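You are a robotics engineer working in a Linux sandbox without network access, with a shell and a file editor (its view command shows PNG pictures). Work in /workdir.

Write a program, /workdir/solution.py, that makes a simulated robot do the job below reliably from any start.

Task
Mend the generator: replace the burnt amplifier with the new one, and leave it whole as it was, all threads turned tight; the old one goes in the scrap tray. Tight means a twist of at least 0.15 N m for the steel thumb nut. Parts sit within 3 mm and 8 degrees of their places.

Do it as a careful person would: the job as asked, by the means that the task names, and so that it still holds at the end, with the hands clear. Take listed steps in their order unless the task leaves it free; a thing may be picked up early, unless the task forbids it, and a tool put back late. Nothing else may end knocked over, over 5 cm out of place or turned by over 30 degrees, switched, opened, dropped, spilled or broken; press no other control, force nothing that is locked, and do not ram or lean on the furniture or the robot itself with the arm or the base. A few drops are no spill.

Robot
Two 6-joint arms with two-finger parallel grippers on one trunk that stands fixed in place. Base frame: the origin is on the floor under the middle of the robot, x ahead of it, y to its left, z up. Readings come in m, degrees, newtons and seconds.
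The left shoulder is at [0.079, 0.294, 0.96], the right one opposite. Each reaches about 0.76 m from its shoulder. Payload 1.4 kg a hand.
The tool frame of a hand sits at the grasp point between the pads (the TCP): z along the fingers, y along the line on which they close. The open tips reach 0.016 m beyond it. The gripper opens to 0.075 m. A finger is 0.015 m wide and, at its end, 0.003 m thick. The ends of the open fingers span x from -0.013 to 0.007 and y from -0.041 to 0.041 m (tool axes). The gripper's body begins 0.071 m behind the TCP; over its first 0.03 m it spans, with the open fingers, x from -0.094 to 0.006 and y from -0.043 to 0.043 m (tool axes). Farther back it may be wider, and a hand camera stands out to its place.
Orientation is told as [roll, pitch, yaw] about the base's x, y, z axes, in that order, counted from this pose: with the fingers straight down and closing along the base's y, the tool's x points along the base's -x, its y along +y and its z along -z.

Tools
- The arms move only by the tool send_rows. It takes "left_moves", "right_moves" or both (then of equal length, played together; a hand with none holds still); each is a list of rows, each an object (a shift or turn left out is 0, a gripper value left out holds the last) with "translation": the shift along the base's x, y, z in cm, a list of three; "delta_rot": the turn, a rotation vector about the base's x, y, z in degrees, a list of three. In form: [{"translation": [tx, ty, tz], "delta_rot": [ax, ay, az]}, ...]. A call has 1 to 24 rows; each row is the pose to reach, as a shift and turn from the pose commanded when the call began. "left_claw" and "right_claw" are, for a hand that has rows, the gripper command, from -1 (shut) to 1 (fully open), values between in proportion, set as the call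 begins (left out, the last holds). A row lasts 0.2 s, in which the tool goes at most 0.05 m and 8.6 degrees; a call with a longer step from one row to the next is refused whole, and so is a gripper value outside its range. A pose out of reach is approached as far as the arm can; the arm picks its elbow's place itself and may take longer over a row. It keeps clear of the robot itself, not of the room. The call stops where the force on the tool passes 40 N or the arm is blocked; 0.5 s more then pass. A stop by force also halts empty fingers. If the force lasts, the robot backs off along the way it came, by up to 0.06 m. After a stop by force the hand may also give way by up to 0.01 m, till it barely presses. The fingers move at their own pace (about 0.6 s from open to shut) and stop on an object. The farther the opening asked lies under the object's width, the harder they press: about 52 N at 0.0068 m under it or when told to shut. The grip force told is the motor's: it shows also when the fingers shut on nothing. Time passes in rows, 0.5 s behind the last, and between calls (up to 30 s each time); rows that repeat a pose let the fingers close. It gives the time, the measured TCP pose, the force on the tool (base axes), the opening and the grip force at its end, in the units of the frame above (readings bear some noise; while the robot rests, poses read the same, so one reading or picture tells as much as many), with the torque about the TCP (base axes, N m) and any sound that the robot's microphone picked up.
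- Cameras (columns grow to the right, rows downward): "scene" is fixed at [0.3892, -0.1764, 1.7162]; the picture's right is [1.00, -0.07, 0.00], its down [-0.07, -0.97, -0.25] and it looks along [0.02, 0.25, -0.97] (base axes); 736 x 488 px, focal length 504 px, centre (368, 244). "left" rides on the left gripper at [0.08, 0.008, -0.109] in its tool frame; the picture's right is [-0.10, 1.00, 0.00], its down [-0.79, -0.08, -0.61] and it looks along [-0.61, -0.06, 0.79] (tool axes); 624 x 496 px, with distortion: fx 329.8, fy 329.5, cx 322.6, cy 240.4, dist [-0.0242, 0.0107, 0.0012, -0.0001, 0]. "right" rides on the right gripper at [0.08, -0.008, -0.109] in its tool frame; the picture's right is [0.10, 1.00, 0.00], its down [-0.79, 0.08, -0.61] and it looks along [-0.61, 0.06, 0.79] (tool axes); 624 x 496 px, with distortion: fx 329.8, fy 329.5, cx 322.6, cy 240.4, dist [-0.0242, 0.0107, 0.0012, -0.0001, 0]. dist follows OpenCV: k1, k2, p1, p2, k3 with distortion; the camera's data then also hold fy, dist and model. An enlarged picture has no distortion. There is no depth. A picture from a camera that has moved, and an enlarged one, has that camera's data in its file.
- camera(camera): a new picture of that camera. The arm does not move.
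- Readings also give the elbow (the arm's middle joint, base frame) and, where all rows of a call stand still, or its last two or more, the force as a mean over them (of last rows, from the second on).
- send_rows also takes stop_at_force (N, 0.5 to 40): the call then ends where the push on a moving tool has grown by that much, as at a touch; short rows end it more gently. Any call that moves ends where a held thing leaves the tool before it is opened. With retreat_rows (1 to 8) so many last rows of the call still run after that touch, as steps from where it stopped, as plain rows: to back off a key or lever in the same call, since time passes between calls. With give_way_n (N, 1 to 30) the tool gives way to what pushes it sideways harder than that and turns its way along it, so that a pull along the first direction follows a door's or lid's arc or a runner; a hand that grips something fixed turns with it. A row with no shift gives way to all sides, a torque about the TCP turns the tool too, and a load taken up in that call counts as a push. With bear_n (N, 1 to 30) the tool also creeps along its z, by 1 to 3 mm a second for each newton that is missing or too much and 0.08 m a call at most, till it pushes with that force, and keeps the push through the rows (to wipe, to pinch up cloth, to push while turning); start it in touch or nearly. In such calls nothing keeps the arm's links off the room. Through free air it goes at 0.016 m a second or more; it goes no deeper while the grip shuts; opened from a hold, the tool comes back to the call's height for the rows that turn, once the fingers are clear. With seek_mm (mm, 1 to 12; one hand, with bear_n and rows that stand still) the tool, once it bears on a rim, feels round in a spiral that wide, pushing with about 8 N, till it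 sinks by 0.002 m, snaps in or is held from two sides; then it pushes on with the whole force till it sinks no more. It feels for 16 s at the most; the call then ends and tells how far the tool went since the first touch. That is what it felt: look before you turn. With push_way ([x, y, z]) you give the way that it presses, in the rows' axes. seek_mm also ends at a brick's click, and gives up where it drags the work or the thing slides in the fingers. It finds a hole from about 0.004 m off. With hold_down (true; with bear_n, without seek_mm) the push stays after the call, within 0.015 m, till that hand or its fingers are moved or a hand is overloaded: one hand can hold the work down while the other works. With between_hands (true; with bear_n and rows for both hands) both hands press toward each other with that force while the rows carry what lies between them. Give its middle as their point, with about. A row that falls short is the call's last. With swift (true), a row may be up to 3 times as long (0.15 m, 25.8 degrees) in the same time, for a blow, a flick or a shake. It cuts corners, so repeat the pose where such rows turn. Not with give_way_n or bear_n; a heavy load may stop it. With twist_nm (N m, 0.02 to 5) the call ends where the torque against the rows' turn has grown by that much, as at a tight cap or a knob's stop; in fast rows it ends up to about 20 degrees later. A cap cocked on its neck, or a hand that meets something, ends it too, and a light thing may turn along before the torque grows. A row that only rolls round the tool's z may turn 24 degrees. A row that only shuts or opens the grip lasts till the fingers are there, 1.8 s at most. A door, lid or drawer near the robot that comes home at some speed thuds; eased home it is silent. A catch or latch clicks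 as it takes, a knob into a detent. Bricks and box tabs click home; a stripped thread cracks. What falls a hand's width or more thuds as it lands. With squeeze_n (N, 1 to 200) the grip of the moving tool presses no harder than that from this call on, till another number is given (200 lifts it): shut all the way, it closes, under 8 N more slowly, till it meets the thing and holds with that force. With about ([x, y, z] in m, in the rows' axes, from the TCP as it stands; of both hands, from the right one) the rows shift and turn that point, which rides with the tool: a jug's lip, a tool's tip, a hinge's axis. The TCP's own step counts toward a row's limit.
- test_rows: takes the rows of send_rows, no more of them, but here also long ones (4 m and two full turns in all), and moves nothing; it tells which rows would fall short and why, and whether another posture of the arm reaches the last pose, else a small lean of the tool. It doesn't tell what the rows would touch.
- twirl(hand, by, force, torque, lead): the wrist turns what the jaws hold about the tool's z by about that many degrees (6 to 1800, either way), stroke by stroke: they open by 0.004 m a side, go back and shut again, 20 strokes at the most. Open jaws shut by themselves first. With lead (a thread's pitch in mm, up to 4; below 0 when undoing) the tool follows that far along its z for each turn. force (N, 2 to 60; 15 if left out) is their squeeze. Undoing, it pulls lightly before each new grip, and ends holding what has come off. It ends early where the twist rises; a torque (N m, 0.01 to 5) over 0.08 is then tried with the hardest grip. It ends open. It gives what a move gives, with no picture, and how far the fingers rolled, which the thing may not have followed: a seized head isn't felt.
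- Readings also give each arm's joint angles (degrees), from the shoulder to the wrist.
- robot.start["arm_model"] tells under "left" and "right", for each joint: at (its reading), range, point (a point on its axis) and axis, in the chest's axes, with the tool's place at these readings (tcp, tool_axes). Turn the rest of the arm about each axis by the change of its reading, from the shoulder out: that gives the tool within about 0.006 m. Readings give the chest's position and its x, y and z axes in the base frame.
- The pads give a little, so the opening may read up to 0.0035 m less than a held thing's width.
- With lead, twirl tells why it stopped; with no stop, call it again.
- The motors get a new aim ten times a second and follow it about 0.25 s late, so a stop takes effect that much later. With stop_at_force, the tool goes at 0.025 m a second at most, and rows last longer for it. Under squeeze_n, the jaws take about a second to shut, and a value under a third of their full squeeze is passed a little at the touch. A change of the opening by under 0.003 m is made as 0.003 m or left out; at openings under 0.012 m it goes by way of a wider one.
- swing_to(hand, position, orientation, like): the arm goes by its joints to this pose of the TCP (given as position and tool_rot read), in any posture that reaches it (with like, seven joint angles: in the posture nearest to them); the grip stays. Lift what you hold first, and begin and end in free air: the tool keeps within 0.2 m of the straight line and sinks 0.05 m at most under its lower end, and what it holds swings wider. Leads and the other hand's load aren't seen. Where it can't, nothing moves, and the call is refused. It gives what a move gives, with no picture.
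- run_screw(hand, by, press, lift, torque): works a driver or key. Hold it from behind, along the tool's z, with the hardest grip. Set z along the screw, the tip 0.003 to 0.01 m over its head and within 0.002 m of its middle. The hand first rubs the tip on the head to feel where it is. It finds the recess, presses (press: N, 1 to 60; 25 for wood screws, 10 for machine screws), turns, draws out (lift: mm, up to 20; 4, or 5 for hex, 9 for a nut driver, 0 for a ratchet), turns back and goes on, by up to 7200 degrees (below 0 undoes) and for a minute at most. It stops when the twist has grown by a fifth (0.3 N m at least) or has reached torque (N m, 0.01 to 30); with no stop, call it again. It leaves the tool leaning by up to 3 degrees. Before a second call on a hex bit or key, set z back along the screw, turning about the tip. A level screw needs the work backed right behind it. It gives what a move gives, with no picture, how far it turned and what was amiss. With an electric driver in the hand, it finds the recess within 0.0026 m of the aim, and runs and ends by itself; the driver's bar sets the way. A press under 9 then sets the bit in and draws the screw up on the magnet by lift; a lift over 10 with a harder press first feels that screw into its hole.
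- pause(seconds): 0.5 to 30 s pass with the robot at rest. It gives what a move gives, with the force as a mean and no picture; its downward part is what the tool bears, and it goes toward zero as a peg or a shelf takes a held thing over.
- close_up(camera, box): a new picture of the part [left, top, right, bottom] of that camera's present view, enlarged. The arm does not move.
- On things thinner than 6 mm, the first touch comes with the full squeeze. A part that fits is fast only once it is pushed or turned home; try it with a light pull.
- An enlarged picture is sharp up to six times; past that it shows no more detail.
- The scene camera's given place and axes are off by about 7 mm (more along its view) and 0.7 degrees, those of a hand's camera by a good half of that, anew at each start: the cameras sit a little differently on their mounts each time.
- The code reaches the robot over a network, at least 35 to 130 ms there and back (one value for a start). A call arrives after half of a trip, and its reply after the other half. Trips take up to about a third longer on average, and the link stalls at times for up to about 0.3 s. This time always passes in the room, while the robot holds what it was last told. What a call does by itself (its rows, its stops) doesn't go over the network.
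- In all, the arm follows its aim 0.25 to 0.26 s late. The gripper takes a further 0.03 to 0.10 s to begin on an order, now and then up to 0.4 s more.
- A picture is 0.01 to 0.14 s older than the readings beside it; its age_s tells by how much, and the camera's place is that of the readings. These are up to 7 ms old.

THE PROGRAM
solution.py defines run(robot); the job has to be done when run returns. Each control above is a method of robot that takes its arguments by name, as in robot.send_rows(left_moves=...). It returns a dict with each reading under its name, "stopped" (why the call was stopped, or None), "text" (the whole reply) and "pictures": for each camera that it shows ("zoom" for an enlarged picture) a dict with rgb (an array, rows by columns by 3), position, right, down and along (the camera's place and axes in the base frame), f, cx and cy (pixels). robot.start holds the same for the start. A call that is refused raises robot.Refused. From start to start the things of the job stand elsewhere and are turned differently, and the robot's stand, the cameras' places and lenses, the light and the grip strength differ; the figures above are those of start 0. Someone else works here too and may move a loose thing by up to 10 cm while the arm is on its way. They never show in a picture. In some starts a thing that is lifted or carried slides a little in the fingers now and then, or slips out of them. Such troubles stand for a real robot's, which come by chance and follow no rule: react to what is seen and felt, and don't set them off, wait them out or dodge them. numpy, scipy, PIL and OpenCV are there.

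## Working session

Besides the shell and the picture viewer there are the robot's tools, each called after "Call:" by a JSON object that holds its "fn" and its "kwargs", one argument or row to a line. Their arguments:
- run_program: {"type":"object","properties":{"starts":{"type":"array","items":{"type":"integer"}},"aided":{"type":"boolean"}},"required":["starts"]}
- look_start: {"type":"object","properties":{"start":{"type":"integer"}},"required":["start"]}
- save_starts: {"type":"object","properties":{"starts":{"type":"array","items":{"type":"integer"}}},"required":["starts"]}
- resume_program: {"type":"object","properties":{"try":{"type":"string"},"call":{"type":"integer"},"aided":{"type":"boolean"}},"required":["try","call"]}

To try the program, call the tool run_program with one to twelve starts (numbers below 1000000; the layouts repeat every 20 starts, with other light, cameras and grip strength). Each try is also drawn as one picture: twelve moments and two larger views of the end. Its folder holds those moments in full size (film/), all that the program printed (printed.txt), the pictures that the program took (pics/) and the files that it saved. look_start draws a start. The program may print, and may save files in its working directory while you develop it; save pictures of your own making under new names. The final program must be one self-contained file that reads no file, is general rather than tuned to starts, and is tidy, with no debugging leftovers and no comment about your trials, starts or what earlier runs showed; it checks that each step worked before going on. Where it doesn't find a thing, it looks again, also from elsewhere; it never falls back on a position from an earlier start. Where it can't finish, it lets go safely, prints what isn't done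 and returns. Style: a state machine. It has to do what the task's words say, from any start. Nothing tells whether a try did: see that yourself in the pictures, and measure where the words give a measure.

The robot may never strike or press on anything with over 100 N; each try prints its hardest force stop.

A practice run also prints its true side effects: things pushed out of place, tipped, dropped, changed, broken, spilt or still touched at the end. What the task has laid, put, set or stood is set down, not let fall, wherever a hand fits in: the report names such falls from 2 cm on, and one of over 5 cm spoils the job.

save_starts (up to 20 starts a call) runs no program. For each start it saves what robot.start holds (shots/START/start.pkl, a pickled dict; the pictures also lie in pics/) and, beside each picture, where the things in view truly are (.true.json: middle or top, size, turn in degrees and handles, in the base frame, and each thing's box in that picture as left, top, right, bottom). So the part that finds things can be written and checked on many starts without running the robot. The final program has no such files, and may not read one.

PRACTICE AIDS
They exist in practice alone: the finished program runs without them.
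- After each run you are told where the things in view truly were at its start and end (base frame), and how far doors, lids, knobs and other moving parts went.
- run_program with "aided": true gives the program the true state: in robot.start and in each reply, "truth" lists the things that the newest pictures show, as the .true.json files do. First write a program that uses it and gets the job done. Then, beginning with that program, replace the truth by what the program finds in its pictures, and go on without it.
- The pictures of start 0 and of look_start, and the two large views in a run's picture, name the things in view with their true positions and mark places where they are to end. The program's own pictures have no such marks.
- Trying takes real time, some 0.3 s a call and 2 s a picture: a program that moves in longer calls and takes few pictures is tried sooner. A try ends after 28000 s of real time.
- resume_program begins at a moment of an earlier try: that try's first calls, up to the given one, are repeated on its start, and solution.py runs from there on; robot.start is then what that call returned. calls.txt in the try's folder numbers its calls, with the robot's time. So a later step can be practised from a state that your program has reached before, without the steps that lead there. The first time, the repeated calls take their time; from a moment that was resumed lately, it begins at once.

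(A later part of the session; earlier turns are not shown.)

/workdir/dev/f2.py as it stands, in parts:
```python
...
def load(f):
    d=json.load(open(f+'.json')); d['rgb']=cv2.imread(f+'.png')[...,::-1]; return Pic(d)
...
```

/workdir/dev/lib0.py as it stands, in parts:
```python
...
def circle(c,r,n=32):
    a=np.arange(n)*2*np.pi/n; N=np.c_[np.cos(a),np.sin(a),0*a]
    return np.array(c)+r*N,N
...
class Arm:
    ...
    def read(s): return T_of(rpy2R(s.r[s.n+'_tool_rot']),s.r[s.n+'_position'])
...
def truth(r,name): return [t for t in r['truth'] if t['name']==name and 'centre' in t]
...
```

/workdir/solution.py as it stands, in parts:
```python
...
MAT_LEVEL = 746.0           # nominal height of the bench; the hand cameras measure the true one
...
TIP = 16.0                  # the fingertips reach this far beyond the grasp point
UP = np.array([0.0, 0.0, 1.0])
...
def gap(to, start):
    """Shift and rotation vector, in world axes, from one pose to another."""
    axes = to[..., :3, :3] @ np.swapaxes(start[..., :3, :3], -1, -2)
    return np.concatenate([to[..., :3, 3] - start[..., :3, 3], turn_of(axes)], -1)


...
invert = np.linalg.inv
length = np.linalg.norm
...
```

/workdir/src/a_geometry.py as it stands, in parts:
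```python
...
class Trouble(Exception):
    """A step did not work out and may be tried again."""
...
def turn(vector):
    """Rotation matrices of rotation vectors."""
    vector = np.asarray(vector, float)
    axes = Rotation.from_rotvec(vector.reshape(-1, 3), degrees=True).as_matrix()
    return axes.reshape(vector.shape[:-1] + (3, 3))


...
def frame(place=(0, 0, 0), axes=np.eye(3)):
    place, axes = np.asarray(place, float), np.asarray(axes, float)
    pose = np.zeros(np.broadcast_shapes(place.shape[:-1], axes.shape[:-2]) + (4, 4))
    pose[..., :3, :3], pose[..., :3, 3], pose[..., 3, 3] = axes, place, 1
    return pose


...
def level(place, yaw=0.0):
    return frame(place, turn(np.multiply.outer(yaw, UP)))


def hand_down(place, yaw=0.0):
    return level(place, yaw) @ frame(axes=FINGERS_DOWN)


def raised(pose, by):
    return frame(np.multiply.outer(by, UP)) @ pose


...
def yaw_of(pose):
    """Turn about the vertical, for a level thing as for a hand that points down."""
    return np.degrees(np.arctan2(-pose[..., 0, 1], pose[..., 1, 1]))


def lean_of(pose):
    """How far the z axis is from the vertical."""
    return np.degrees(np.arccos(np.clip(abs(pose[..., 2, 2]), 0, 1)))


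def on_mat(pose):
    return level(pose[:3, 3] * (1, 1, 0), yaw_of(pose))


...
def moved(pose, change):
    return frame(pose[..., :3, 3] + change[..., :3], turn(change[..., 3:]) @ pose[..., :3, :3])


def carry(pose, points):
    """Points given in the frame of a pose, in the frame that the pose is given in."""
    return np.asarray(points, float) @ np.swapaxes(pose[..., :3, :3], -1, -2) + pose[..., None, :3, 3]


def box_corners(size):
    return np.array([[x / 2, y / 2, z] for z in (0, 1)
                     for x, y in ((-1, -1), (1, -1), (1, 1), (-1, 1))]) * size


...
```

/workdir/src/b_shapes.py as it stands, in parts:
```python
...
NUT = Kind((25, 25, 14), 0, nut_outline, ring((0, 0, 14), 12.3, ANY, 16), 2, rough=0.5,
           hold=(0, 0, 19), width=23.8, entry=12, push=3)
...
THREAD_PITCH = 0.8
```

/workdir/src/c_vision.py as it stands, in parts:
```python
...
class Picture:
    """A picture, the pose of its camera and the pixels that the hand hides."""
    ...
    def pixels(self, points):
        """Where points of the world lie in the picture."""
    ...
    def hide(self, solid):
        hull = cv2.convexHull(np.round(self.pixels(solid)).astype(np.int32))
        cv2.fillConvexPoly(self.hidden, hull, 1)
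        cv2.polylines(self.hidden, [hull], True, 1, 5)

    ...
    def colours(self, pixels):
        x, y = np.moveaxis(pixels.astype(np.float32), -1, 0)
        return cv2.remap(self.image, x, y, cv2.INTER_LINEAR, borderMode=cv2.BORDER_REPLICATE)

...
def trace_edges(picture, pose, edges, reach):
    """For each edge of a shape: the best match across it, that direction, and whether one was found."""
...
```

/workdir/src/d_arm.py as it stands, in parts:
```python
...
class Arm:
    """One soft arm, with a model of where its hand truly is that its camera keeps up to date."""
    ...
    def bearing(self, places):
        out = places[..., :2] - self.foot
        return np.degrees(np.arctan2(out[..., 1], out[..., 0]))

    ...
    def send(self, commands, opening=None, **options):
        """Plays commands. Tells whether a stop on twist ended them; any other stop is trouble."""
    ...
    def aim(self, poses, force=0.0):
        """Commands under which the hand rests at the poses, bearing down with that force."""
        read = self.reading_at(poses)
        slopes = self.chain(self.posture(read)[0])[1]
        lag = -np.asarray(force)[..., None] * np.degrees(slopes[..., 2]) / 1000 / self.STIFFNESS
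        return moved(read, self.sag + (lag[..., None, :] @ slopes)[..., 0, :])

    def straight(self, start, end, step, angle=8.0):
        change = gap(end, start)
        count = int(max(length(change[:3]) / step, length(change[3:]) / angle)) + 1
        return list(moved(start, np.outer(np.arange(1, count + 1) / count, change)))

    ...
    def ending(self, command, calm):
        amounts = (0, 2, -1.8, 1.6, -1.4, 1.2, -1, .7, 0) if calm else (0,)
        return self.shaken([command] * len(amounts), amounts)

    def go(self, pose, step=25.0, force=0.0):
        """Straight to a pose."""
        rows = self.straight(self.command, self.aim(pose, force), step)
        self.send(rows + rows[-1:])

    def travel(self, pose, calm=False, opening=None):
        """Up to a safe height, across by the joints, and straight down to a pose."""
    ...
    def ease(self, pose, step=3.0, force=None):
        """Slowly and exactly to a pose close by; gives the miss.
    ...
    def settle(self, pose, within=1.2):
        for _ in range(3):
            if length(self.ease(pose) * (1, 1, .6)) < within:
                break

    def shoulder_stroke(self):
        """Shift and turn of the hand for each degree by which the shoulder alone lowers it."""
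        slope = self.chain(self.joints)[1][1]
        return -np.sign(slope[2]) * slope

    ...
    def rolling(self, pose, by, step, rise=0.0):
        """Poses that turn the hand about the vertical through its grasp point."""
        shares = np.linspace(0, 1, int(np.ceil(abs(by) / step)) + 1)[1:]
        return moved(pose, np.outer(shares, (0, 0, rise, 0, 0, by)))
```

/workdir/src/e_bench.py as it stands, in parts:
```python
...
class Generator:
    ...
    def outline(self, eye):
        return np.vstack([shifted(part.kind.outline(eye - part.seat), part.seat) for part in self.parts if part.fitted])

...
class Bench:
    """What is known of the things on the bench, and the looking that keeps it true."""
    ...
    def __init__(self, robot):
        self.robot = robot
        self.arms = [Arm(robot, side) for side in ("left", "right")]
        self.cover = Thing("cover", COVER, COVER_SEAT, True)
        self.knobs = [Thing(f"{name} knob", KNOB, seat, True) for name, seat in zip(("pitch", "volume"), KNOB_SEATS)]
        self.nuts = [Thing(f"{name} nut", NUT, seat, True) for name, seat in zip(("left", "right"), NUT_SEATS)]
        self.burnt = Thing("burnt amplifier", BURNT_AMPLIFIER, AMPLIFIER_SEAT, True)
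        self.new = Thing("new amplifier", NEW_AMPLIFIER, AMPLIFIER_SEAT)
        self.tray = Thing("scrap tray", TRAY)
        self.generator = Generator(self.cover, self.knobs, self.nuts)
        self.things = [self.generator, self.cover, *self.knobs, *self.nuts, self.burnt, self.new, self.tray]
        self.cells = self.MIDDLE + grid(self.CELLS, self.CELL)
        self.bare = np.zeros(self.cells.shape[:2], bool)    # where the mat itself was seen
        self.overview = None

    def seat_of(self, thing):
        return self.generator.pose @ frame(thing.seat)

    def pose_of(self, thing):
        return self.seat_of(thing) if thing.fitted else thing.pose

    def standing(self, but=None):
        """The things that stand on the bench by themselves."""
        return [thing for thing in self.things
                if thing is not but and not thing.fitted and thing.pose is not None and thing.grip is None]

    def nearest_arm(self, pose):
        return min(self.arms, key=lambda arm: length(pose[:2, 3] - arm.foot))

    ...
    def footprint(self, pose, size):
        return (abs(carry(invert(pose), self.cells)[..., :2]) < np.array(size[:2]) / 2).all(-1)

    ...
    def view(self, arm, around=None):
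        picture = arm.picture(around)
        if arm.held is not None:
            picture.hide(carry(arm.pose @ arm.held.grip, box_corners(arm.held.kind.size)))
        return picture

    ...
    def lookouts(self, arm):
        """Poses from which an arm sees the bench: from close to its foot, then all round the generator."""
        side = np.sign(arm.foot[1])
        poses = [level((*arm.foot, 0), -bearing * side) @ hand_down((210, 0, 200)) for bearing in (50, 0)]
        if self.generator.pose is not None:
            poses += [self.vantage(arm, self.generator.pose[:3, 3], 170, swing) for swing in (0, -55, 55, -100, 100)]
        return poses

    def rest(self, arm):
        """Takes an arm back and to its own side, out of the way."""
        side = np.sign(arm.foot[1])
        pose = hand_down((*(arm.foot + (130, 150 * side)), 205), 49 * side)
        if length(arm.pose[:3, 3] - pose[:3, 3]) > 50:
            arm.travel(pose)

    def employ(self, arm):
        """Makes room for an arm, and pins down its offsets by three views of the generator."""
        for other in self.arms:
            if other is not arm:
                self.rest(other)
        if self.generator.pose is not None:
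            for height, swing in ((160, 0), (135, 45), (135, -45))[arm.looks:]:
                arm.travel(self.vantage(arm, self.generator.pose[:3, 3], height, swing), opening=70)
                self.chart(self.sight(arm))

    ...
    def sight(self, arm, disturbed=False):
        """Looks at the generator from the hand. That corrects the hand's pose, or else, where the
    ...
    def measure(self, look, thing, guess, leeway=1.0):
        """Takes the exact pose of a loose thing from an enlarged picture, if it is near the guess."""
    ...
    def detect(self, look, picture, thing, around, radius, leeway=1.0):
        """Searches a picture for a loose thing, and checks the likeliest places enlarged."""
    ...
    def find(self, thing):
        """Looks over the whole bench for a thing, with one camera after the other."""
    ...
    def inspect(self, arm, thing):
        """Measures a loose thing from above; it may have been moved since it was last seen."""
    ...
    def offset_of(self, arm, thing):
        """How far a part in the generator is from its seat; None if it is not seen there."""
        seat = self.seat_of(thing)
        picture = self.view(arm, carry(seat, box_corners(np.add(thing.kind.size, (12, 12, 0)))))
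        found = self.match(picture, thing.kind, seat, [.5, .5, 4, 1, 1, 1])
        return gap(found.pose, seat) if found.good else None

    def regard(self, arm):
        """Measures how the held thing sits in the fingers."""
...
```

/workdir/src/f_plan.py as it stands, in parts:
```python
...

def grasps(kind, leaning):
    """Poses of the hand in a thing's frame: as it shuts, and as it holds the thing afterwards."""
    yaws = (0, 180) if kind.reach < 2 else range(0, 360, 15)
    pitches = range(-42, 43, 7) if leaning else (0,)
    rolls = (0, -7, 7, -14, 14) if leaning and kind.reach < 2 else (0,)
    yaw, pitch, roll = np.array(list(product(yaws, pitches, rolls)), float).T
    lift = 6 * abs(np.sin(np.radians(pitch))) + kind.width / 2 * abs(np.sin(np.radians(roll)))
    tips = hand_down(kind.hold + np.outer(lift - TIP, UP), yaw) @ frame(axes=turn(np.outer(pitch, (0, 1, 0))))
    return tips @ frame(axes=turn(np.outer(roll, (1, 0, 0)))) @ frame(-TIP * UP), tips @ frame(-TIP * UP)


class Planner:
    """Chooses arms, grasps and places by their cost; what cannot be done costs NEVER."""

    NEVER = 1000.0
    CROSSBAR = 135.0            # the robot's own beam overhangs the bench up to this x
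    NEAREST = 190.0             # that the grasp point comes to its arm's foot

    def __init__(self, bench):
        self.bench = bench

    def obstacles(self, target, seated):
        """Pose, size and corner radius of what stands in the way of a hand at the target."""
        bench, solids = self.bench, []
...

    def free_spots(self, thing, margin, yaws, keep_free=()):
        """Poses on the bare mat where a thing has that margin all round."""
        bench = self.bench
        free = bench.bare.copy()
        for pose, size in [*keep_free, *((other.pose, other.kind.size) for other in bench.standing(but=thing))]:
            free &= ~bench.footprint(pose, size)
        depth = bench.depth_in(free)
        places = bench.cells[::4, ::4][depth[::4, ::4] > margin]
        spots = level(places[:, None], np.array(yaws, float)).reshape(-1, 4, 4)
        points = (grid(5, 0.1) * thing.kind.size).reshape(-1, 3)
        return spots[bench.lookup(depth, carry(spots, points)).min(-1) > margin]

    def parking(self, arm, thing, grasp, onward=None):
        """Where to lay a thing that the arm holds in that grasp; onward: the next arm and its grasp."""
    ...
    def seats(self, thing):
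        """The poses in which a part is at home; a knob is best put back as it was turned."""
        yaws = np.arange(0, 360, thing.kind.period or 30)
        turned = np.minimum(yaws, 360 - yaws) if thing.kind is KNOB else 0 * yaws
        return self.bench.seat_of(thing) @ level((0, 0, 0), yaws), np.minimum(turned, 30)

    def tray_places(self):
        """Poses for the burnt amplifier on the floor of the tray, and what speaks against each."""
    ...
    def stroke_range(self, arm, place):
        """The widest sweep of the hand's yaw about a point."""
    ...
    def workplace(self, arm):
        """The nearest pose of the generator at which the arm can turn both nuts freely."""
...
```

```bash
cd /workdir && python3 - <<'E'
p='src/f_plan.py'; s=open(p).read()
i=s.index('def grasps'); j=s.index('class Planner')
s=s[:i]+'''def grasps(kind, leaning):
    """Poses of the hand, in a thing's frame, in which it holds the thing; and for each of them
    those from which it can shut on it, as the pads set a slightly slanting thing straight."""
    yaws = (0, 180) if kind.period == 180 and kind.width < 30 else range(0, 360, 15)
    yaw, pitch = np.array(list(product(yaws, range(-42, 43, 7) if leaning else (0,))), float).T
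    roll = np.array((0, -7, 7, -14, 14) if leaning and len(yaws) == 2 else (0,), float)
    lift = lambda angle, half: np.outer(half * abs(np.sin(np.radians(angle))), UP)
    tips = hand_down(kind.hold - TIP * UP + lift(pitch, 6), yaw) @ frame(axes=turn(np.outer(pitch, (0, 1, 0))))
    slanting = frame(lift(roll, kind.width / 2)) @ tips[:, None] @ frame(axes=turn(np.outer(roll, (1, 0, 0))))
    return tips @ frame(-TIP * UP), slanting @ frame(-TIP * UP)


'''+s[j:]
s=s.replace('''    CROSSBAR =''','''    RELAY = 45.0                # of laying a thing down on its way and taking it anew
    CROSSBAR =''')
s=s.replace('''    def free_spots(''','''    def setting(self, arm, thing, holds, goals, seated):
        """Cost of setting a thing at each of the goals (poses, penalties) with each hold."""
        costs = np.full((len(holds), len(goals[0])), self.NEVER)
        usable = lean_of(holds) < (6 if seated else 90)
        costs[usable] = self.cost(arm, goals[0] @ holds[usable, None], thing, seated) + goals[1]
        return costs

    def taking(self, thing, arms, onward=None):
        """The best arm and grasp for a thing; onward: for each arm, what each hold costs later."""
        holds, approaches = grasps(thing.kind, leaning=True)
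        usable = lean_of(approaches) < (1 if thing.fitted or thing is self.bench.generator else 90)
        costs = np.full((len(arms), *usable.shape), self.NEVER)
        for cost, arm in zip(costs, arms):
            cost[usable] = self.cost(arm, self.bench.pose_of(thing) @ approaches[usable], thing, thing.fitted)
            cost += 8 * (arm is not self.bench.working)
            if onward is not None:
                cost += np.minimum(onward[arm], self.RELAY + np.min(list(onward.values())))[:, None]
        if costs.min() >= self.NEVER:
            raise Trouble(f"no hand can get at the {thing.name}")
        index, hold, slant = np.unravel_index(costs.argmin(), costs.shape)
        return arms[index], holds[hold], approaches[hold, slant]

    def free_spots(''')
open(p,'w').write(s)
p='src/e_bench.py'; s=open(p).read()
s=s.replace('''        self.overview = None

''','''        self.overview = None                                # the last whole picture of the scene
        self.working = None                                 # the arm that is over the bench

''',1)
s=s.replace('''                self.rest(other)
        if self.generator''','''                self.rest(other)
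        self.working = arm
        if self.generator''')
open(p,'w').write(s)
E
cat > src/g_hands.py <<'E'
# ------------------------------------------------------------------------------------ skills

class Hands:
    """What the arms do with things. Each skill checks its outcome and raises Trouble if it failed."""

    TIGHT = 0.30                # N m as read at the wrist, which includes the wrist's own friction
    MOST_STROKES = 24
    TRIALS = [(0, 0, 0), (0, 0, 0), (.7, 0, 0), (-.7, 0, 0), (0, .7, 0), (0, -.7, 0)]

    def __init__(self, bench):
        self.bench, self.planner = bench, Planner(bench)

    # ---- taking and laying

    def approach(self, arm, thing, grasp):
        """Brings the open fingers round a thing, looking once more on the way and at the end."""
        bench = self.bench

        def look():
            if thing.fitted or thing is bench.generator:
                bench.sight(arm)
            elif not bench.measure(partial(bench.view, arm), thing, thing.pose) and lean_of(grasp) < 12:
                raise Trouble(f"the {thing.name} has been moved")
            return bench.pose_of(thing) @ grasp

        arm.travel(raised(bench.pose_of(thing) @ grasp, 24), True, thing.kind.opening)
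        goal = look()
        if length((goal - arm.pose)[:2, 3]) > 3:
            arm.settle(raised(goal, 22), 2)
        arm.settle(goal, 1.5)
        goal = look()
        miss = length((goal - arm.pose)[:3, 3])
        if miss > 6:
            raise Trouble(f"the fingers did not get round the {thing.name}")
        if miss > 2:
            arm.settle(goal, 1.5)

    def shut_on(self, arm, thing, hold, squeeze=200):
        grip = invert(hold)
        grip[::2, 3] = (invert(arm.pose) @ self.bench.pose_of(thing))[::2, 3]
        arm.grip(0, squeeze)
        if abs(arm.opening - thing.kind.width) > 3:
            arm.grip(thing.kind.opening)
            raise Trouble(f"the fingers missed the {thing.name}")
        arm.held, thing.grip = thing, grip

    def let_go(self, arm):
        thing, arm.held = arm.held, None
        thing.grip = None
        arm.grip(thing.kind.opening)

    def check_hold(self, arm):
        if not arm.holding:
            raise Trouble(f"the {arm.held.name} slipped out of the fingers")

    def take(self, thing, onward=None):
        """Picks a thing up, or pulls it out of its seat; gives the arm that holds it."""
        arm = self.planner.taking(thing, self.bench.arms, onward)[0]
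        self.bench.employ(arm)
        if not thing.fitted:
            self.bench.inspect(arm, thing)
        _, hold, grasp = self.planner.taking(thing, [arm], onward)
        self.approach(arm, thing, grasp)
        self.shut_on(arm, thing, hold)
        if thing.fitted:
            self.pull_out(arm)
        return arm

    def pull_out(self, arm):
        thing, start = arm.held, arm.pose
        if thing.kind.push > 5:
            arm.ease(start, 5, -12)
        if arm.pose[2, 3] < start[2, 3] + thing.kind.entry + 5:
            arm.ease(raised(start, thing.kind.entry + 10), 3, -1)
        self.check_hold(arm)
        if arm.pose[2, 3] < start[2, 3] + thing.kind.entry:
            raise Trouble(f"the {thing.name} does not come off")
        thing.fitted = False

    def lay(self, arm, place):
        """Sets the held thing down gently."""
        thing = arm.held
        arm.travel(raised(place, 14 + 14 * (thing is self.bench.burnt)) @ invert(thing.grip))
        self.check_hold(arm)
        self.bench.regard(arm)
        goal = place @ invert(thing.grip)
        arm.ease(goal, 4, 2)
        self.check_hold(arm)
        if arm.pose[2, 3] > goal[2, 3] + 7:
            raise Trouble(f"something is in the way of the {thing.name}")
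        thing.pose = on_mat(arm.pose @ thing.grip)
        self.let_go(arm)
        arm.go(raised(goal, 30), 15)

    def park(self, arm, onward=None):
        self.lay(arm, self.planner.parking(arm, arm.held, invert(arm.held.grip), onward))

    def fetch(self, thing, goals, seated):
        """Gets a thing into a hand that can set it at one of the goals, if need be by way of the
        mat; gives the arm and that goal."""
        planner, holds = self.planner, grasps(thing.kind, leaning=True)[0]
        onward = {arm: planner.setting(arm, thing, holds, goals, seated).min(1) for arm in self.bench.arms}
        best = min(onward, key=lambda arm: onward[arm].min() + 8 * (arm is not self.bench.working))
        if onward[best].min() >= planner.NEVER:
            raise Trouble(f"no hand reaches the place for the {thing.name}")
        for _ in range(3):
            arm = self.take(thing, onward)
            costs = planner.setting(arm, thing, invert(thing.grip)[None], goals, seated)[0]
            if costs.min() < onward[best].min() + planner.RELAY + 10:
                return arm, goals[0][costs.argmin()]
            self.park(arm, (best, holds[onward[best].argmin()]))
        raise Trouble(f"the {thing.name} cannot be held as needed")

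    # ---- fitting

    def insert(self, thing):
        """Fetches a part and slides it onto its studs or into its sockets; gives the arm, which still holds it."""
        bench, kind = self.bench, thing.kind
        arm, seat = self.fetch(thing, self.planner.seats(thing), seated=True)
        seat = invert(bench.generator.pose) @ seat
        hand_at = lambda height, offset=0: raised(bench.generator.pose @ frame(offset * np.ones(3)) @ seat, height) @ invert(thing.grip)
        look = (lambda: None) if thing is bench.cover else partial(bench.sight, arm)
        arm.travel(hand_at(kind.entry + 10), calm=True)
        for offset in np.array(self.TRIALS):
            self.check_hold(arm)
            look()
            bench.regard(arm)
            stroke = arm.shoulder_stroke()
            for _ in range(3):
                start = frame(3 * stroke[:3] / stroke[2]) @ hand_at(kind.entry, offset)
                arm.ease(start)
                look()
                miss = (start - arm.pose)[:3, 3]
                if length(miss[:2]) < 0.5 and abs(miss[2]) < 1.5:
                    break
            arm.send(moved(arm.command, np.outer((.5, 1, 1.5, 1.5, 2, 2.5, 2.5), stroke)))
            arm.ease(hand_at(kind.entry - 4), 2, min(kind.push, 6))
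            miss = (arm.pose - hand_at(0))[:3, 3]
            if miss[2] < kind.entry - 2 and length(miss[:2]) < 2.5:
                arm.ease(hand_at(0), 4, kind.push)
                self.check_hold(arm)
                return arm
            arm.ease(hand_at(kind.entry + 8), 4, -1)
        raise Trouble(f"the {thing.name} does not go in")

    def fit_part(self, thing):
        arm = self.insert(thing)
        arm.ease(arm.pose, 8, 0)
        thing.fitted = True
        self.let_go(arm)
        arm.go(raised(arm.pose, 30), 15)
        self.bench.sight(arm)
        offset = self.bench.offset_of(arm, thing)
        if offset is None or length(offset[:3]) > 2:
            raise Trouble(f"the {thing.name} is not at home")

    # ---- the nuts

    def regrip(self, arm, nut, start, squeeze):
        """Opens, turns the hand back to the start of a stroke, and shuts on the nut again."""
        arm.held = nut.grip = None
        by = (yaw_of(start) - arm.bearing(start[:3, 3]) + 180) % 360 - (yaw_of(arm.pose) - arm.bearing(start[:3, 3]) + 180) % 360
        rows = list(arm.aim(arm.rolling(hand_down(start[:3, 3], yaw_of(start) - by), by, 22)))
        arm.send([arm.command] * 3 + rows + arm.ending(rows[-1], True), NUT.opening, swift=True, squeeze_n=200)
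        if length((start - arm.pose)[:3, 3]) > 2:
            arm.settle(start, 1.5)
        self.shut_on(arm, nut, hand_down(NUT.hold), squeeze)

    def unscrew(self, nut):
        """Turns a nut off its stud; gives the arm that holds it."""
        bench = self.bench
        arm = bench.nearest_arm(bench.generator.pose)
        bench.employ(arm)
        low, high = self.planner.stroke_range(arm, carry(bench.seat_of(nut), [NUT.hold])[0])
        self.approach(arm, nut, hand_down(NUT.hold, low - yaw_of(bench.generator.pose)))
        self.shut_on(arm, nut, hand_down(NUT.hold), 30)
        rise = (high - low) / 360 * THREAD_PITCH
        for stroke in range(self.MOST_STROKES):
            start = hand_down(carry(bench.seat_of(nut), [NUT.hold])[0] + min(stroke * rise, 5) * UP, low)
            if stroke:
                self.regrip(arm, nut, start, 30)
            height = arm.pose[2, 3]
            poses = arm.rolling(start, high - low, 18, rise)
            arm.send([*arm.aim(poses), *arm.aim(poses[[-1] * 4], (0, -4, -7, -7))], swift=True)
            self.check_hold(arm)
            if arm.pose[2, 3] > height + 4:
                nut.fitted = False
                arm.grip(0)
                return arm
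        raise Trouble(f"the {nut.name} does not come off")

    def screw_on(self, nut):
        raise NotImplementedError

    # ---- the generator as a whole

    def shift_generator(self, goal, within):
        """Skims the closed generator over the mat by its speaker."""
        bench, generator = self.bench, self.bench.generator
        for _ in range(4):
            miss = gap(goal, generator.pose)
            if length(miss[:2]) < within and abs(miss[5]) < within:
                return
            arm, hold, grasp = self.planner.taking(generator, [bench.nearest_arm(generator.pose)])
            bench.employ(arm)
            self.approach(arm, generator, grasp)
            self.shut_on(arm, generator, hold)
            arm.ease(raised(arm.pose, 2), 4, -self.WEIGHT)
            arm.ease(raised(goal @ invert(generator.grip), 2), 4, -self.WEIGHT)
            arm.ease(arm.pose, 4, 0)
            generator.pose = on_mat(arm.pose @ generator.grip)
            self.let_go(arm)
            arm.go(raised(arm.pose, 40), 15)
            bench.sight(arm, disturbed=True)
        raise Trouble("the generator does not get to its place")

    WEIGHT = 13.0


E
cat > src/h_job.py <<'E'
# --------------------------------------------------------------------------------------- job

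class State(Enum):
    SURVEY = "find the things"
    DRAW_NEAR = "bring the generator within reach"
    PULL_KNOBS = "pull off the knobs"
    UNDO_NUTS = "undo the nuts"
    LIFT_COVER = "lift off the cover"
    SCRAP_AMPLIFIER = "lay the burnt amplifier in the scrap tray"
    FIT_AMPLIFIER = "plug in the new amplifier"
    FIT_COVER = "put the cover on"
    TIGHTEN_NUTS = "turn the nuts on tight"
    FIT_KNOBS = "push the knobs on"
    PUT_BACK = "put the generator back in its place"
    DONE = "done"


class Job:
    """The state machine. The method of each state does what is left of its step and gives the next state."""

    ATTEMPTS = 6

    def __init__(self, robot):
        self.robot = robot
        self.bench = Bench(robot)
        self.hands = Hands(self.bench)
        self.state = State.SURVEY
        self.failures = Counter()
        self.home = None                # where the generator stood before it was drawn near

    def run(self):
        while self.state is not State.DONE:
            try:
                self.recover()
                self.state = getattr(self, self.state.name.lower())()
            except (Trouble, self.robot.Refused) as trouble:
                print(f"Trouble in '{self.state.value}': {trouble}.")
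                self.failures[self.state] += 1
                if self.failures[self.state] >= self.ATTEMPTS:
                    break
        for arm in self.bench.arms:
            self.bench.rest(arm)

    def recover(self):
        """Empties the hands, so that every state begins alike."""
        for arm in self.bench.arms:
            thing = arm.held
            if thing is None:
                continue
            if arm.holding and not thing.fitted and thing is not self.bench.generator:
                self.hands.park(arm)
            else:
                thing.pose = on_mat(arm.pose @ thing.grip)
                self.hands.let_go(arm)

    def survey(self):
        bench = self.bench
        if bench.generator.pose is None:
            bench.find(bench.generator)
        bench.generator.pose = on_mat(bench.generator.pose)
        arm = bench.nearest_arm(bench.generator.pose)
        bench.employ(arm)
        for pose in bench.lookouts(arm)[4::-1]:
            arm.travel(pose)
            picture = bench.view(arm)
            for thing in bench.standing():
                picture.hide(carry(thing.pose, box_corners(thing.kind.size)))
            bench.chart(picture)
            for thing in (bench.tray, bench.new):
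                if thing.pose is None:
                    bench.detect(partial(bench.view, arm), picture, thing, level(bench.MIDDLE), 400, 2)
        for thing in (bench.tray, bench.new):
            if thing.pose is None:
                bench.find(thing)
        return State.DRAW_NEAR

    def draw_near(self):
        generator = self.bench.generator
        goal = self.hands.planner.workplace(self.bench.nearest_arm(generator.pose))
        if goal is not generator.pose:
            self.home = generator.pose if self.home is None else self.home
            self.hands.shift_generator(goal, 10)
        return State.PULL_KNOBS

    def pull_knobs(self):
        for knob in self.bench.knobs:
            if knob.fitted:
                self.hands.park(self.hands.take(knob))
        return State.UNDO_NUTS

    def undo_nuts(self):
        for nut in self.bench.nuts:
            if nut.fitted:
                self.hands.park(self.hands.unscrew(nut))
        return State.LIFT_COVER

    def lift_cover(self):
        if self.bench.cover.fitted:
            self.hands.park(self.hands.take(self.bench.cover))
        return State.SCRAP_AMPLIFIER

    def scrap_amplifier(self):
        bench, hands = self.bench, self.hands
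        arm = bench.nearest_arm(bench.tray.pose)
        bench.employ(arm)
        bench.inspect(arm, bench.tray)
        hands.lay(*hands.fetch(bench.burnt, hands.planner.tray_places(), seated=False))
        return State.FIT_AMPLIFIER

    def fit_amplifier(self):
        self.hands.fit_part(self.bench.new)
        return State.FIT_COVER

    def fit_cover(self):
        self.hands.fit_part(self.bench.cover)
        return State.TIGHTEN_NUTS

    def tighten_nuts(self):
        for nut in self.bench.nuts:
            self.hands.screw_on(nut)
        return State.FIT_KNOBS

    def fit_knobs(self):
        for knob in self.bench.knobs:
            if not knob.fitted:
                self.hands.fit_part(knob)
        return State.PUT_BACK

    def put_back(self):
        if self.home is not None:
            self.hands.shift_generator(self.home, 4)
        return State.DONE


def run(robot):
    Job(robot).run()
E
cat > dev/hook.py <<'E'


# ===================== development harness (not part of the solution) =====================
import pickle, os, sys, time, traceback, glob, io
np.set_printoptions(precision=1,suppress=True,linewidth=220)
ROBOT=None; DEPTH=[0]; DETAIL=set(); STOP_AT=None; PICS=[]; KEEP_PICS=True
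def log(*a):
    with open('log.txt','a') as f: print(f'#{ROBOT.n:<4d}{ROBOT.t:5.0f}s'+' '*DEPTH[0] if ROBOT else '',*a,file=f)
class Proxy:
    def __init__(s,robot,n=0):
        s._r=robot; s.start=robot.start; s.Refused=robot.Refused; s.n=n; s.t=0; s.truth={}; s.last=None
    def __getattr__(s,k):
        if k.startswith('_'): raise AttributeError(k)
        f=getattr(s._r,k)
        def g(**kw):
            r=f(**kw); s.n+=1; s.t=r.get('time',s.t); s.last=r
            if r.get('truth'):
                s.truth={}
                for t in r['truth']:
                    if 'centre' in t: s.truth.setdefault(t['name'],[]).append(t)
            if k=='send_rows':
                x=[l for l in r['text'].split('\n') if not l.startswith(('left','right','time','chest','stops so far')) and l.strip()]
                if x: log('!!',' | '.join(x)[:200])
            return r
        return g
def six(T,ref=np.eye(4)): return gap(invert(ref)@T,np.eye(4))
def G(): return JOB.bench.generator.pose if JOB.bench.generator.pose is not None else np.eye(4)
def where(arm):
    T=invert(G())@arm.pose; t=arm.held
    s=f"hand{T[:3,3]} y{yaw_of(T):.0f} l{lean_of(T):.0f} F{arm.force} Mz{arm.torque[2]:.2f} op{arm.opening:.1f}"
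    if t is not None and getattr(t,'seat',None) is not None:
        g=six(arm.pose@t.grip,JOB.bench.seat_of(t))
        if length(g[:3])<45:
            P=invert(JOB.bench.seat_of(t))@arm.pose@t.grip; s+=f' part{g[:3]} tilt{P[:2,2]*57.3} y{yaw_of(P):.1f}'
    return s
def tru(name,ref=None):
    ref=G() if ref is None else ref
    return [(np.round(carry(invert(ref),[np.array(t['centre'])*1000-MAT_LEVEL*UP])[0]).astype(int).tolist(),round(t['yaw']-float(yaw_of(ref))),t['tilt']) for t in ROBOT.truth.get(name,[])]
def brief(x):
    if isinstance(x,Arm): return x.side[0].upper()
    if isinstance(x,(Thing,Generator)): return x.name
    if isinstance(x,np.ndarray) and x.shape==(4,4): T=invert(G())@x; return f'G{T[:3,3].round().astype(int)}y{yaw_of(T):.0f}l{lean_of(T):.0f}'
    if isinstance(x,np.ndarray) and x.size<=6: return str(x)
    if isinstance(x,tuple): return '('+','.join(brief(v) for v in x)+')'
    if isinstance(x,(bool,np.bool_,int,str,State,type(None))): return str(x)
    if isinstance(x,float): return f'{x:.1f}'
    return '.'
def wrap(cls,name,before=False,after=None):
    f=getattr(cls,name)
    def g(self,*a,**k):
        if before: log(name,*[brief(x) for x in a])
        DEPTH[0]+=before; t0=time.process_time()
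        try: r=f(self,*a,**k)
        finally: DEPTH[0]-=before
        if after:
            s=after(self,r,*a,**k)
            if s: log(name+':',s)
        return r
    setattr(cls,name,g)
for n in ('take','insert','unscrew','screw_on','shift_generator','lay','pull_out','fit_part'): wrap(Hands,n,True)
for n in ('find','inspect'): wrap(Bench,n,True)
wrap(Hands,'shut_on',after=lambda s,r,arm,*a,**k:where(arm))
wrap(Planner,'taking',after=lambda s,r,t,*a:f'{r[0].side} yaw{yaw_of(r[2]):.0f} lean{lean_of(r[2]):.0f}')
wrap(Bench,'measure',after=lambda s,r,look,t,guess,*a:f'{t.name} {r} m={LAST[0].matched:.2f} s={LAST[0].seen:.2f} G{six(LAST[0].pose,G())} d{(LAST[0].pose-guess)[:3,3]}')
wrap(Bench,'regard',after=lambda s,r,arm:f'{r} m={LAST[0].matched:.2f} s={LAST[0].seen:.2f} grip{arm.held.grip[:3,3]} tilt{arm.held.grip[:2,2]*57.3} moved{gap(LAST[0].pose,LAST[1])}')
wrap(Bench,'offset_of',after=lambda s,r,arm,t:f'{t.name} {r} m={LAST[0].matched:.2f} s={LAST[0].seen:.2f}')
wrap(Arm,'send',after=lambda s,r,*a,**k:where(s) if any(f.name in DETAIL for f in traceback.extract_stack()) and not any(f.name in('take','lay') and f.name not in DETAIL for f in traceback.extract_stack()) else None)
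LAST=[None,None]
_match=Bench.match
def match(self,picture,kind,guess,doubt):
    f=_match(self,picture,kind,guess,doubt); LAST[:]=f,guess
    if KEEP_PICS: keep_pic('match',picture,kind,guess,f)
    return f
Bench.match=match
def keep_pic(tag,picture,kind=None,guess=None,found=None):
    name=next((k for k,v in globals().items() if v is kind and k.isupper()),None)
    d=dict(picture.__dict__); d['image']=np.clip(d['image'].round(),0,255).astype(np.uint8)
    os.makedirs('seen',exist_ok=True); pickle.dump((tag,d,name,guess,found and found.pose,G()),open(f'seen/{ROBOT.n:04d}_{tag}.pkl','wb'))
_chart=Bench.chart
def chart(self,picture): keep_pic('chart',picture); _chart(self,picture)
Bench.chart=chart
_learn=Arm.learn
def learn(self,seen):
    g=gap(seen,self.pose); _learn(self,seen)
    if self.looks<=3 or length(g[:3])>2.5 or length(g[3:])>1 or any(f.name in DETAIL for f in traceback.extract_stack()) and not any(f.name=='take' for f in traceback.extract_stack()): log(f'sight {self.side[0]} surprise',g,where(self) if self.held else '')
Arm.learn=learn
class Out(pickle.Pickler):
    def persistent_id(s,o):
        if isinstance(o,Proxy): return 'ROBOT'
        if isinstance(o,State): return 'State.'+o.name
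        if isinstance(o,(type,Kind)):
            return next((k for k,v in globals().items() if v is o and (isinstance(o,Kind) or o in (Job,Bench,Hands,Planner,Arm,Thing,Generator,Picture))),None)
class In(pickle.Unpickler):
    def persistent_load(s,k): return eval(k)
def checkpoint(tag):
    b=JOB.bench; saved=[(p,p.image,p.hidden) for p in [b.overview]+[a.whole_view for a in b.arms] if p is not None]
    for p,_,_ in saved: p.image=p.hidden=None
    with open(f'ck_{ROBOT.n}.pkl','wb') as f: Out(f).dump((ROBOT.n,JOB))
    for p,i,h in saved: p.image,p.hidden=i,h
    log('=====',tag)
class Halt(Exception): pass
_recover=Job.recover
def recover(self):
    checkpoint(self.state.name)
    if self.state.name==STOP_AT: raise Halt()
    _recover(self)
Job.recover=recover
for n in ('unscrew','screw_on','fit_part'):
    def mk(n,f):
        def g(self,t):
            if not os.path.exists(f'ck_{ROBOT.n}.pkl'): checkpoint(n+' '+t.name)
            return f(self,t)
        return g
    setattr(Hands,n,mk(n,getattr(Hands,n)))
_print=print
def print(*a,**k):
    if 'file' not in k: log('PRINT',*a)
    _print(*a,**k)
RESUME=None
def begin(robot):
    global ROBOT,JOB
    ROBOT=Proxy(robot)
    if RESUME: ROBOT.n,JOB=In(open('/workdir/runs/'+RESUME,'rb')).load()
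    else: JOB=Job(ROBOT)
    return JOB
def run(robot):
    try: begin(robot).run(); checkpoint('END')
    except Halt: pass
    except Exception: log(traceback.format_exc())
E
cat > dev/env.py <<'E'
import glob
for f in sorted(glob.glob('/workdir/src/[a-z]_*.py')): exec(compile(open(f).read(),f,'exec'))
import pickle,os,sys,time
np.set_printoptions(precision=1,suppress=True,linewidth=220)
def pic_of(d):
    p=Picture.__new__(Picture); p.__dict__.update(d); p.image=p.image.astype(np.float32); return p
def seen(run,n):
    tag,d,name,guess,found,G=pickle.load(open(glob.glob(f'/workdir/runs/{run}/seen/{n:04d}_*.pkl')[0],'rb')); return pic_of(d),globals().get(name),guess,found,G
class In(pickle.Unpickler):
    def persistent_load(s,k): return None if k=='ROBOT' else eval(k)
def ck(run,n=None):
    n=n if n is not None else max(int(f.split('_')[-1][:-4]) for f in glob.glob(f'/workdir/runs/{run}/ck_*.pkl'))
    return In(open(f'/workdir/runs/{run}/ck_{n}.pkl','rb')).load()[1]
def drawfit(p,outline,pose,sc=1,text=''):
    im=np.clip((p.image[...,::-1]/255)**.7*255,0,255).astype(np.uint8).copy(); im[p.hidden>0]//=2
    im=cv2.resize(im,None,fx=sc,fy=sc)
    if outline is not None:
      e=outline(carry(invert(pose),p.pose[None,:3,3])[0]); g=max(1,.25*p.focal[0]/length(p.pose[:3,3]-pose[:3,3]))
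      m,a,f=trace_edges(p,pose,e,2*g); px=p.pixels(carry(pose,e[:,:3])); r=((px-m)*a).sum(1)
      for u,ok,rr in zip(px,f,r):
        if abs(u).max()<3000: cv2.circle(im,tuple(np.round(((u+.5)*sc-.5)*16).astype(int)),24,(0,255,0) if ok and abs(rr)<g else (0,0,255),-1,cv2.LINE_AA,4)
    cv2.putText(im,text,(4,20),0,.7,(0,255,255),2,cv2.LINE_AA)
    return im
def sheet(ims,cols,name='/workdir/view/m.png',sc=1):
    h=max(i.shape[0] for i in ims);w=max(i.shape[1] for i in ims)
    ims=[np.pad(i,((0,h-i.shape[0]),(0,w-i.shape[1]),(0,0))) for i in ims]; ims+=[ims[0]*0]*(-len(ims)%cols)
    cv2.imwrite(name,cv2.resize(np.vstack([np.hstack(ims[i:i+cols]) for i in range(0,len(ims),cols)]),None,fx=sc,fy=sc,interpolation=cv2.INTER_AREA))
def rectified(p,ref,z,half=30,s=8):
    g=(np.arange(int(2*half*s))+.5)/s-half
    P=np.stack(np.broadcast_arrays(g[None,:],-g[:,None],float(z)),-1)
    im=np.clip((p.colours(p.pixels(carry(ref,P)))[...,::-1]/255)**.6*255,0,255).astype(np.uint8).copy()
    for k in range(-int(half//5)*5,int(half)+1,5):
        q=int((k+half)*s); im[q-1:q,::6]=(0,255,255); im[::6,q-1:q]=(0,255,255)
    return im
def drawmap(b,text=''):
    im=np.repeat((60+120*b.bare)[...,None],3,2).astype(np.uint8)
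    for t in b.standing(): im[b.footprint(t.pose,t.kind.size)]=(0,0,255) if t is b.new else (0,160,255) if t is b.tray else (200,160,0)
    im=cv2.resize(im[::-1],None,fx=1.6,fy=1.6,interpolation=cv2.INTER_NEAREST); cv2.putText(im,text,(4,20),0,.7,(0,255,255),2); return im
E
cat > dev/sv.py <<'E'
exec(open('/workdir/dev/env.py').read())
# sv.py RUN n n n ... : the fits of these calls
run=sys.argv[1]; ims=[]
for n in sys.argv[2:]:
    if '/' in n: run,n=n.split('/')
    p,k,g,f,G=seen(run,int(n)); ims.append(drawfit(p,k and k.outline,f,text=n))
c=min(len(ims),4 if len(ims)>6 else 3); sheet(ims,c,sc=min(1,1500/c/624))
E
cat > dev/t_plan.py <<'E'
exec(open('/workdir/dev/env.py').read())
import json
class R: pass
for s in map(int,sys.argv[1:]):
    r=R(); r.start=pickle.load(open(f'shots/{s}/start.pkl','rb')); b=Bench(r); P=Planner(b)
    d={}
    for t in json.load(open(f'shots/{s}/pics/000_scene.true.json'))['things']:
        if 'centre' in t: d.setdefault(t['name'],level((t['centre'][0]*1000,t['centre'][1]*1000,0),t['yaw']))
    M=d['repair work board']; G=b.generator.pose=M@frame((0,-20,0)); b.bare=b.footprint(M,(680,320))
    b.new.pose=d['amplifier']; b.tray.pose=d.get('scrap tray',G@level((255,40,0)))
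    f=lambda T:(lambda T:f'G{T[:2,3].round().astype(int)}y{yaw_of(T):.0f}l{lean_of(T):.0f}')(invert(G)@T)
    arm=b.working=b.nearest_arm(G); t0=time.time(); W=P.workplace(arm); b.generator.pose=W
    o=[s,'work',f(W),[np.diff(P.stroke_range(arm,carry(b.seat_of(n),[NUT.hold])[0]))[0].item().__round__() for n in b.nuts]]
    for t in [*b.knobs,*b.nuts,b.cover]:
        a,h,g=P.taking(t,b.arms); t.fitted=False; t.pose=P.parking(a,t,h); o+=[a.side[0],f(t.pose)]
    print(*o,f'{time.time()-t0:.0f}s'); o=[]
    for t,goals,seated in ((b.burnt,P.tray_places(),False),(b.new,P.seats(b.new),True)):
        holds=grasps(t.kind,True)[0]; on={a:P.setting(a,t,holds,goals,seated).min(1) for a in b.arms}
        best=min(on,key=lambda a:on[a].min()+8*(a is not b.working)); o+=['\n    ',t.name,[round(on[a].min()) for a in b.arms]]
        for k in range(3):
            a,h,g=P.taking(t,b.arms,on); b.working=a; o+=['| take',a.side[0],f'l{lean_of(g):.0f}']; t.fitted=False; t.pose=None
            c=P.setting(a,t,h[None],goals,seated)[0]
            if c.min()<on[best].min()+P.RELAY+10: t.pose=goals[0][c.argmin()]; o+=['set',f(t.pose),'hand',f(t.pose@h),round(c.min())]; break
            t.pose=P.parking(a,t,h,(best,holds[on[best].argmin()])); o+=['park',f(t.pose)]
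    print(*o,f'{time.time()-t0:.0f}s')
E
(python3 dev/t_plan.py 0 1 2 3 4 5 6 7 8 9 > /tmp/a.txt 2>&1 & python3 dev/t_plan.py 10 11 12 13 14 15 16 17 18 19 >/tmp/b.txt 2>&1; wait); cat /tmp/a.txt /tmp/b.txt | grep -v '^$' | cut -c1-200
```

```text
0 work G[0 0]y-0l0 [236, 232] l G[-11 103]y-15l0 l G[-136  -66]y15l0 l G[ 57 103]y105l0 l G[-192  -55]y15l0 l G[-136   69]y75l0 2s
     burnt amplifier [56, 14] | take l l0 park G[ -57 -100]y-15l0 | take r l7 set G[246 -34]y131l0 hand G[247 -35]y-49l7 14 
     new amplifier [1, 1000] | take l l14 set G[ 0 16]y-0l0 hand G[ 0 16]y-0l0 1 5s
1 work G[0 0]y-0l0 [236, 232] l G[ -6 104]y-15l0 l G[ 62 104]y45l0 l G[ 95 -88]y-15l0 l G[-63 115]y15l0 l G[-221   70]y45l0 1s
     burnt amplifier [16, 34] | take l l0 set G[174  71]y135l11 hand G[171  75]y135l11 29 
     new amplifier [1, 1000] | take l l16 park G[129 -32]y75l0 | take l l0 set G[ 0 16]y-0l0 hand G[ 0 16]y-0l0 1 5s
2 work G[0 0]y-0l0 [236, 232] l G[ 5 97]y-15l0 l G[ 62 108]y45l0 l G[118 -39]y15l0 l G[ 84 -95]y15l0 l G[-142   63]y75l0 2s
     burnt amplifier [5, 18] | take l l0 set G[153  62]y124l0 hand G[153  62]y124l0 5 
     new amplifier [0, 3] | take r l0 set G[ 0 16]y180l0 hand G[ 0 16]y180l0 3 5s
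3 work G[-34 -18]y-0l0 [236, 232] l G[-23  84]y-45l0 l G[-170  -86]y45l0 l G[ 91 -29]y-105l0 l G[-226  -52]y45l0 l G[-147   95]y15l0 1s
     burnt amplifier [59, 60] | take l l0 park G[-170  -18]y-15l0 | take l l28 set G[255  40]y30l22 hand G[240  31]y30l50 63 
     new amplifier [1, 1000] | take l l7 set G[-34  -2]y180l0 hand G[-34  -2]y-0l0 1 3s
4 work G[-34 -18]y-0l0 [236, 232] l G[-23  84]y-45l0 l G[-170  -86]y45l0 l G[-226  -75]y15l0 l G[-260  -18]y45l0 l G[-147   95]y15l0 1s
     burnt amplifier [35, 68] | take l l0 set G[136  53]y148l22 hand G[128  58]y148l22 58 
     new amplifier [1, 1000] | take l l7 set G[-34  -2]y180l0 hand G[-34  -2]y-0l0 1 3s
5 work G[-39 -27]y-0l0 [236, 232] l G[-5 74]y-15l0 l G[-175  -50]y15l0 l G[-16 131]y-45l0 l G[52 63]y75l0 l G[-152   86]y15l0 1s
     burnt amplifier [63, 28] | take r l0 set G[255  31]y-120l22 hand G[250  22]y60l22 43 
     new amplifier [0, 3] | take r l0 set G[-39 -11]y180l0 hand G[-39 -11]y180l0 3 3s
6 work G[-100  -20]y-0l0 [236, 232] l G[-77  93]y-15l0 l G[-235  -43]y15l0 l G[-21  82]y105l0 l G[-292  -32]y105l0 l G[-213   93]y15l0 1s
     burnt amplifier [1000, 27] | take r l0 set G[238 -43]y41l22 hand G[231 -49]y41l22 35 
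     new amplifier [0, 12] | take r l0 set G[-100   -4]y180l0 hand G[-100   -4]y-0l0 12 3s
7 work G[0 0]y-0l0 [238, 232] l G[-1 99]y-15l0 l G[66 99]y45l0 l G[123 -25]y15l0 l G[100 -93]y-15l0 l G[-148   43]y75l0 2s
     burnt amplifier [28, 35] | take l l0 set G[244  40]y30l22 hand G[235  35]y30l22 41 
     new amplifier [1, 1000] | take l l7 set G[ 0 16]y-0l0 hand G[ 0 16]y-0l0 1 4s
8 work G[0 0]y-0l0 [236, 232] l G[-18 106]y-15l0 l G[118 -53]y-45l0 l G[ 50 106]y75l0 l G[-255   49]y75l0 l G[-153   15]y75l0 2s
     burnt amplifier [39, 42] | take l l0 park G[-86 128]y15l0 | take l l7 set G[214  14]y32l22 hand G[204   7]y32l29 46 
     new amplifier [1, 1000] | take l l25 park G[-108  128]y165l0 | take l l0 set G[ 0 16]y180l0 hand G[ 0 16]y-0l0 1 4s
9 work G[0 0]y-0l0 [236, 232] l G[ 0 98]y-15l0 l G[-11 -95]y-75l0 l G[ 57 -95]y-105l0 l G[-79 -95]y-75l0 l G[-147   41]y75l0 2s
     burnt amplifier [37, 3] | take r l0 set G[ 214 -116]y-176l0 hand G[ 214 -116]y4l0 3 
     new amplifier [0, 3] | take l l14 set G[ 0 16]y180l0 hand G[ 0 16]y-0l0 0 5s
10 work G[-39 -27]y-0l0 [236, 232] l G[-5 74]y-15l0 l G[-175  -50]y15l0 l G[-16 131]y-45l0 l G[-231  -39]y-75l0 l G[-152   86]y15l0 1s
     burnt amplifier [63, 28] | take r l0 set G[255  31]y-120l22 hand G[250  22]y60l22 44 
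     new amplifier [0, 3] | take l l16 park G[ 86 -84]y165l0 | take r l0 set G[-39 -11]y-0l0 hand G[-39 -11]y180l0 3 4s
11 work G[-34 -18]y-0l0 [236, 232] l G[-45  84]y-15l0 l G[ 91 -29]y-75l0 l G[11 95]y105l0 l G[102 -86]y-75l0 l G[-215  -18]y15l0 1s
     burnt amplifier [59, 60] | take l l0 park G[-192  118]y15l0 | take l l28 set G[243  40]y-0l22 hand G[226  40]y-0l50 68 
     new amplifier [1, 1000] | take l l0 set G[-34  -2]y-0l0 hand G[-34  -2]y-0l0 1 3s
12 work G[0 0]y-0l0 [236, 232] l G[-11 103]y-15l0 l G[-136  -66]y15l0 l G[ 57 103]y105l0 l G[-192  -55]y15l0 l G[-136   69]y75l0 2s
     burnt amplifier [45, 14] | take l l0 park G[  57 -100]y15l0 | take r l7 set G[258 -33]y-50l0 hand G[259 -35]y-50l7 14 
     new amplifier [1, 1000] | take r l14 park G[113 -66]y-105l0 | take l l0 set G[ 0 16]y-0l0 hand G[ 0 16]y-0l0 1 5s
13 work G[-23  -3]y-0l0 [236, 232] l G[-11  99]y-15l0 l G[-158  -93]y15l0 l G[102 -37]y-105l0 l G[ 68 -93]y15l0 l G[-204   20]y15l0 1s
     burnt amplifier [58, 42] | take l l0 park G[ -11 -104]y15l0 | take r l21 set G[255  41]y60l22 hand G[247  27]y60l43 54 
     new amplifier [1, 1000] | take l l0 set G[-23  13]y180l0 hand G[-23  13]y-0l0 1 4s
14 work G[0 0]y-0l0 [240, 236] l G[-13  97]y-15l0 l G[ 43 108]y45l0 l G[122 -16]y-15l0 l G[ 88 -95]y-15l0 l G[-161   86]y-15l0 2s
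     burnt amplifier [2, 27] | take l l0 set G[147  95]y-14l0 hand G[147  95]y-14l0 2 
     new amplifier [0, 4] | take r l0 set G[ 0 16]y-0l0 hand G[ 0 16]y-0l0 4 6s
15 work G[0 0]y-0l0 [236, 232] l G[-11 103]y-15l0 l G[-136  -66]y15l0 l G[113 -66]y-105l0 l G[-192  -55]y15l0 l G[-136   69]y75l0 2s
     burnt amplifier [57, 35] | take l l0 park G[  57 -100]y15l0 | take r l7 set G[255  39]y60l22 hand G[249  29]y60l29 43 
     new amplifier [1, 1000] | take l l14 set G[ 0 16]y180l0 hand G[ 0 16]y-0l0 1 5s
16 work G[-100  -20]y-0l0 [236, 232] l G[-66  82]y15l0 l G[-111  127]y15l0 l G[ 13 -88]y-105l0 l G[-281  -88]y-15l0 l G[-247   36]y75l0 1s
     burnt amplifier [56, 42] | take l l0 park G[ 2 59]y135l0 | take l l28 set G[153  70]y-139l22 hand G[140  59]y41l50 62 
     new amplifier [0, 12] | take l l14 set G[-100   -4]y-0l0 hand G[-100   -4]y-0l0 0 3s
17 work G[0 0]y-0l0 [240, 236] l G[-104   97]y-15l0 l G[ -2 -95]y-15l0 l G[ 88 -95]y-15l0 l G[-161  108]y15l0 l G[145  52]y-75l0 3s
     burnt amplifier [10, 5] | take l l0 set G[ 163 -120]y14l0 hand G[ 163 -120]y14l0 10 
     new amplifier [0, 4] | take l l0 set G[ 0 16]y-0l0 hand G[ 0 16]y-0l0 0 7s
18 work G[0 0]y-0l0 [236, 232] l G[-136  -66]y-45l0 l G[ 91 -89]y-75l0 l G[-192  -55]y-45l0 l G[-249   69]y75l0 l G[-136   69]y75l0 2s
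     burnt amplifier [57, 35] | take l l0 park G[  11 -100]y15l0 | take r l7 set G[255  39]y-120l22 hand G[249  29]y60l29 43 
     new amplifier [1, 1000] | take l l0 set G[ 0 16]y180l0 hand G[ 0 16]y-0l0 1 4s
19 work G[0 0]y-0l0 [236, 232] l G[-11 103]y-15l0 l G[ 57 103]y135l0 l G[-158  -66]y-15l0 l G[ 91 -89]y-45l0 l G[-136   69]y75l0 2s
     burnt amplifier [57, 35] | take l l0 park G[  11 -100]y15l0 | take r l7 set G[255  39]y-120l22 hand G[249  29]y60l29 43 
     new amplifier [1, 1000] | take l l0 set G[ 0 16]y180l0 hand G[ 0 16]y-0l0 1 4s
```

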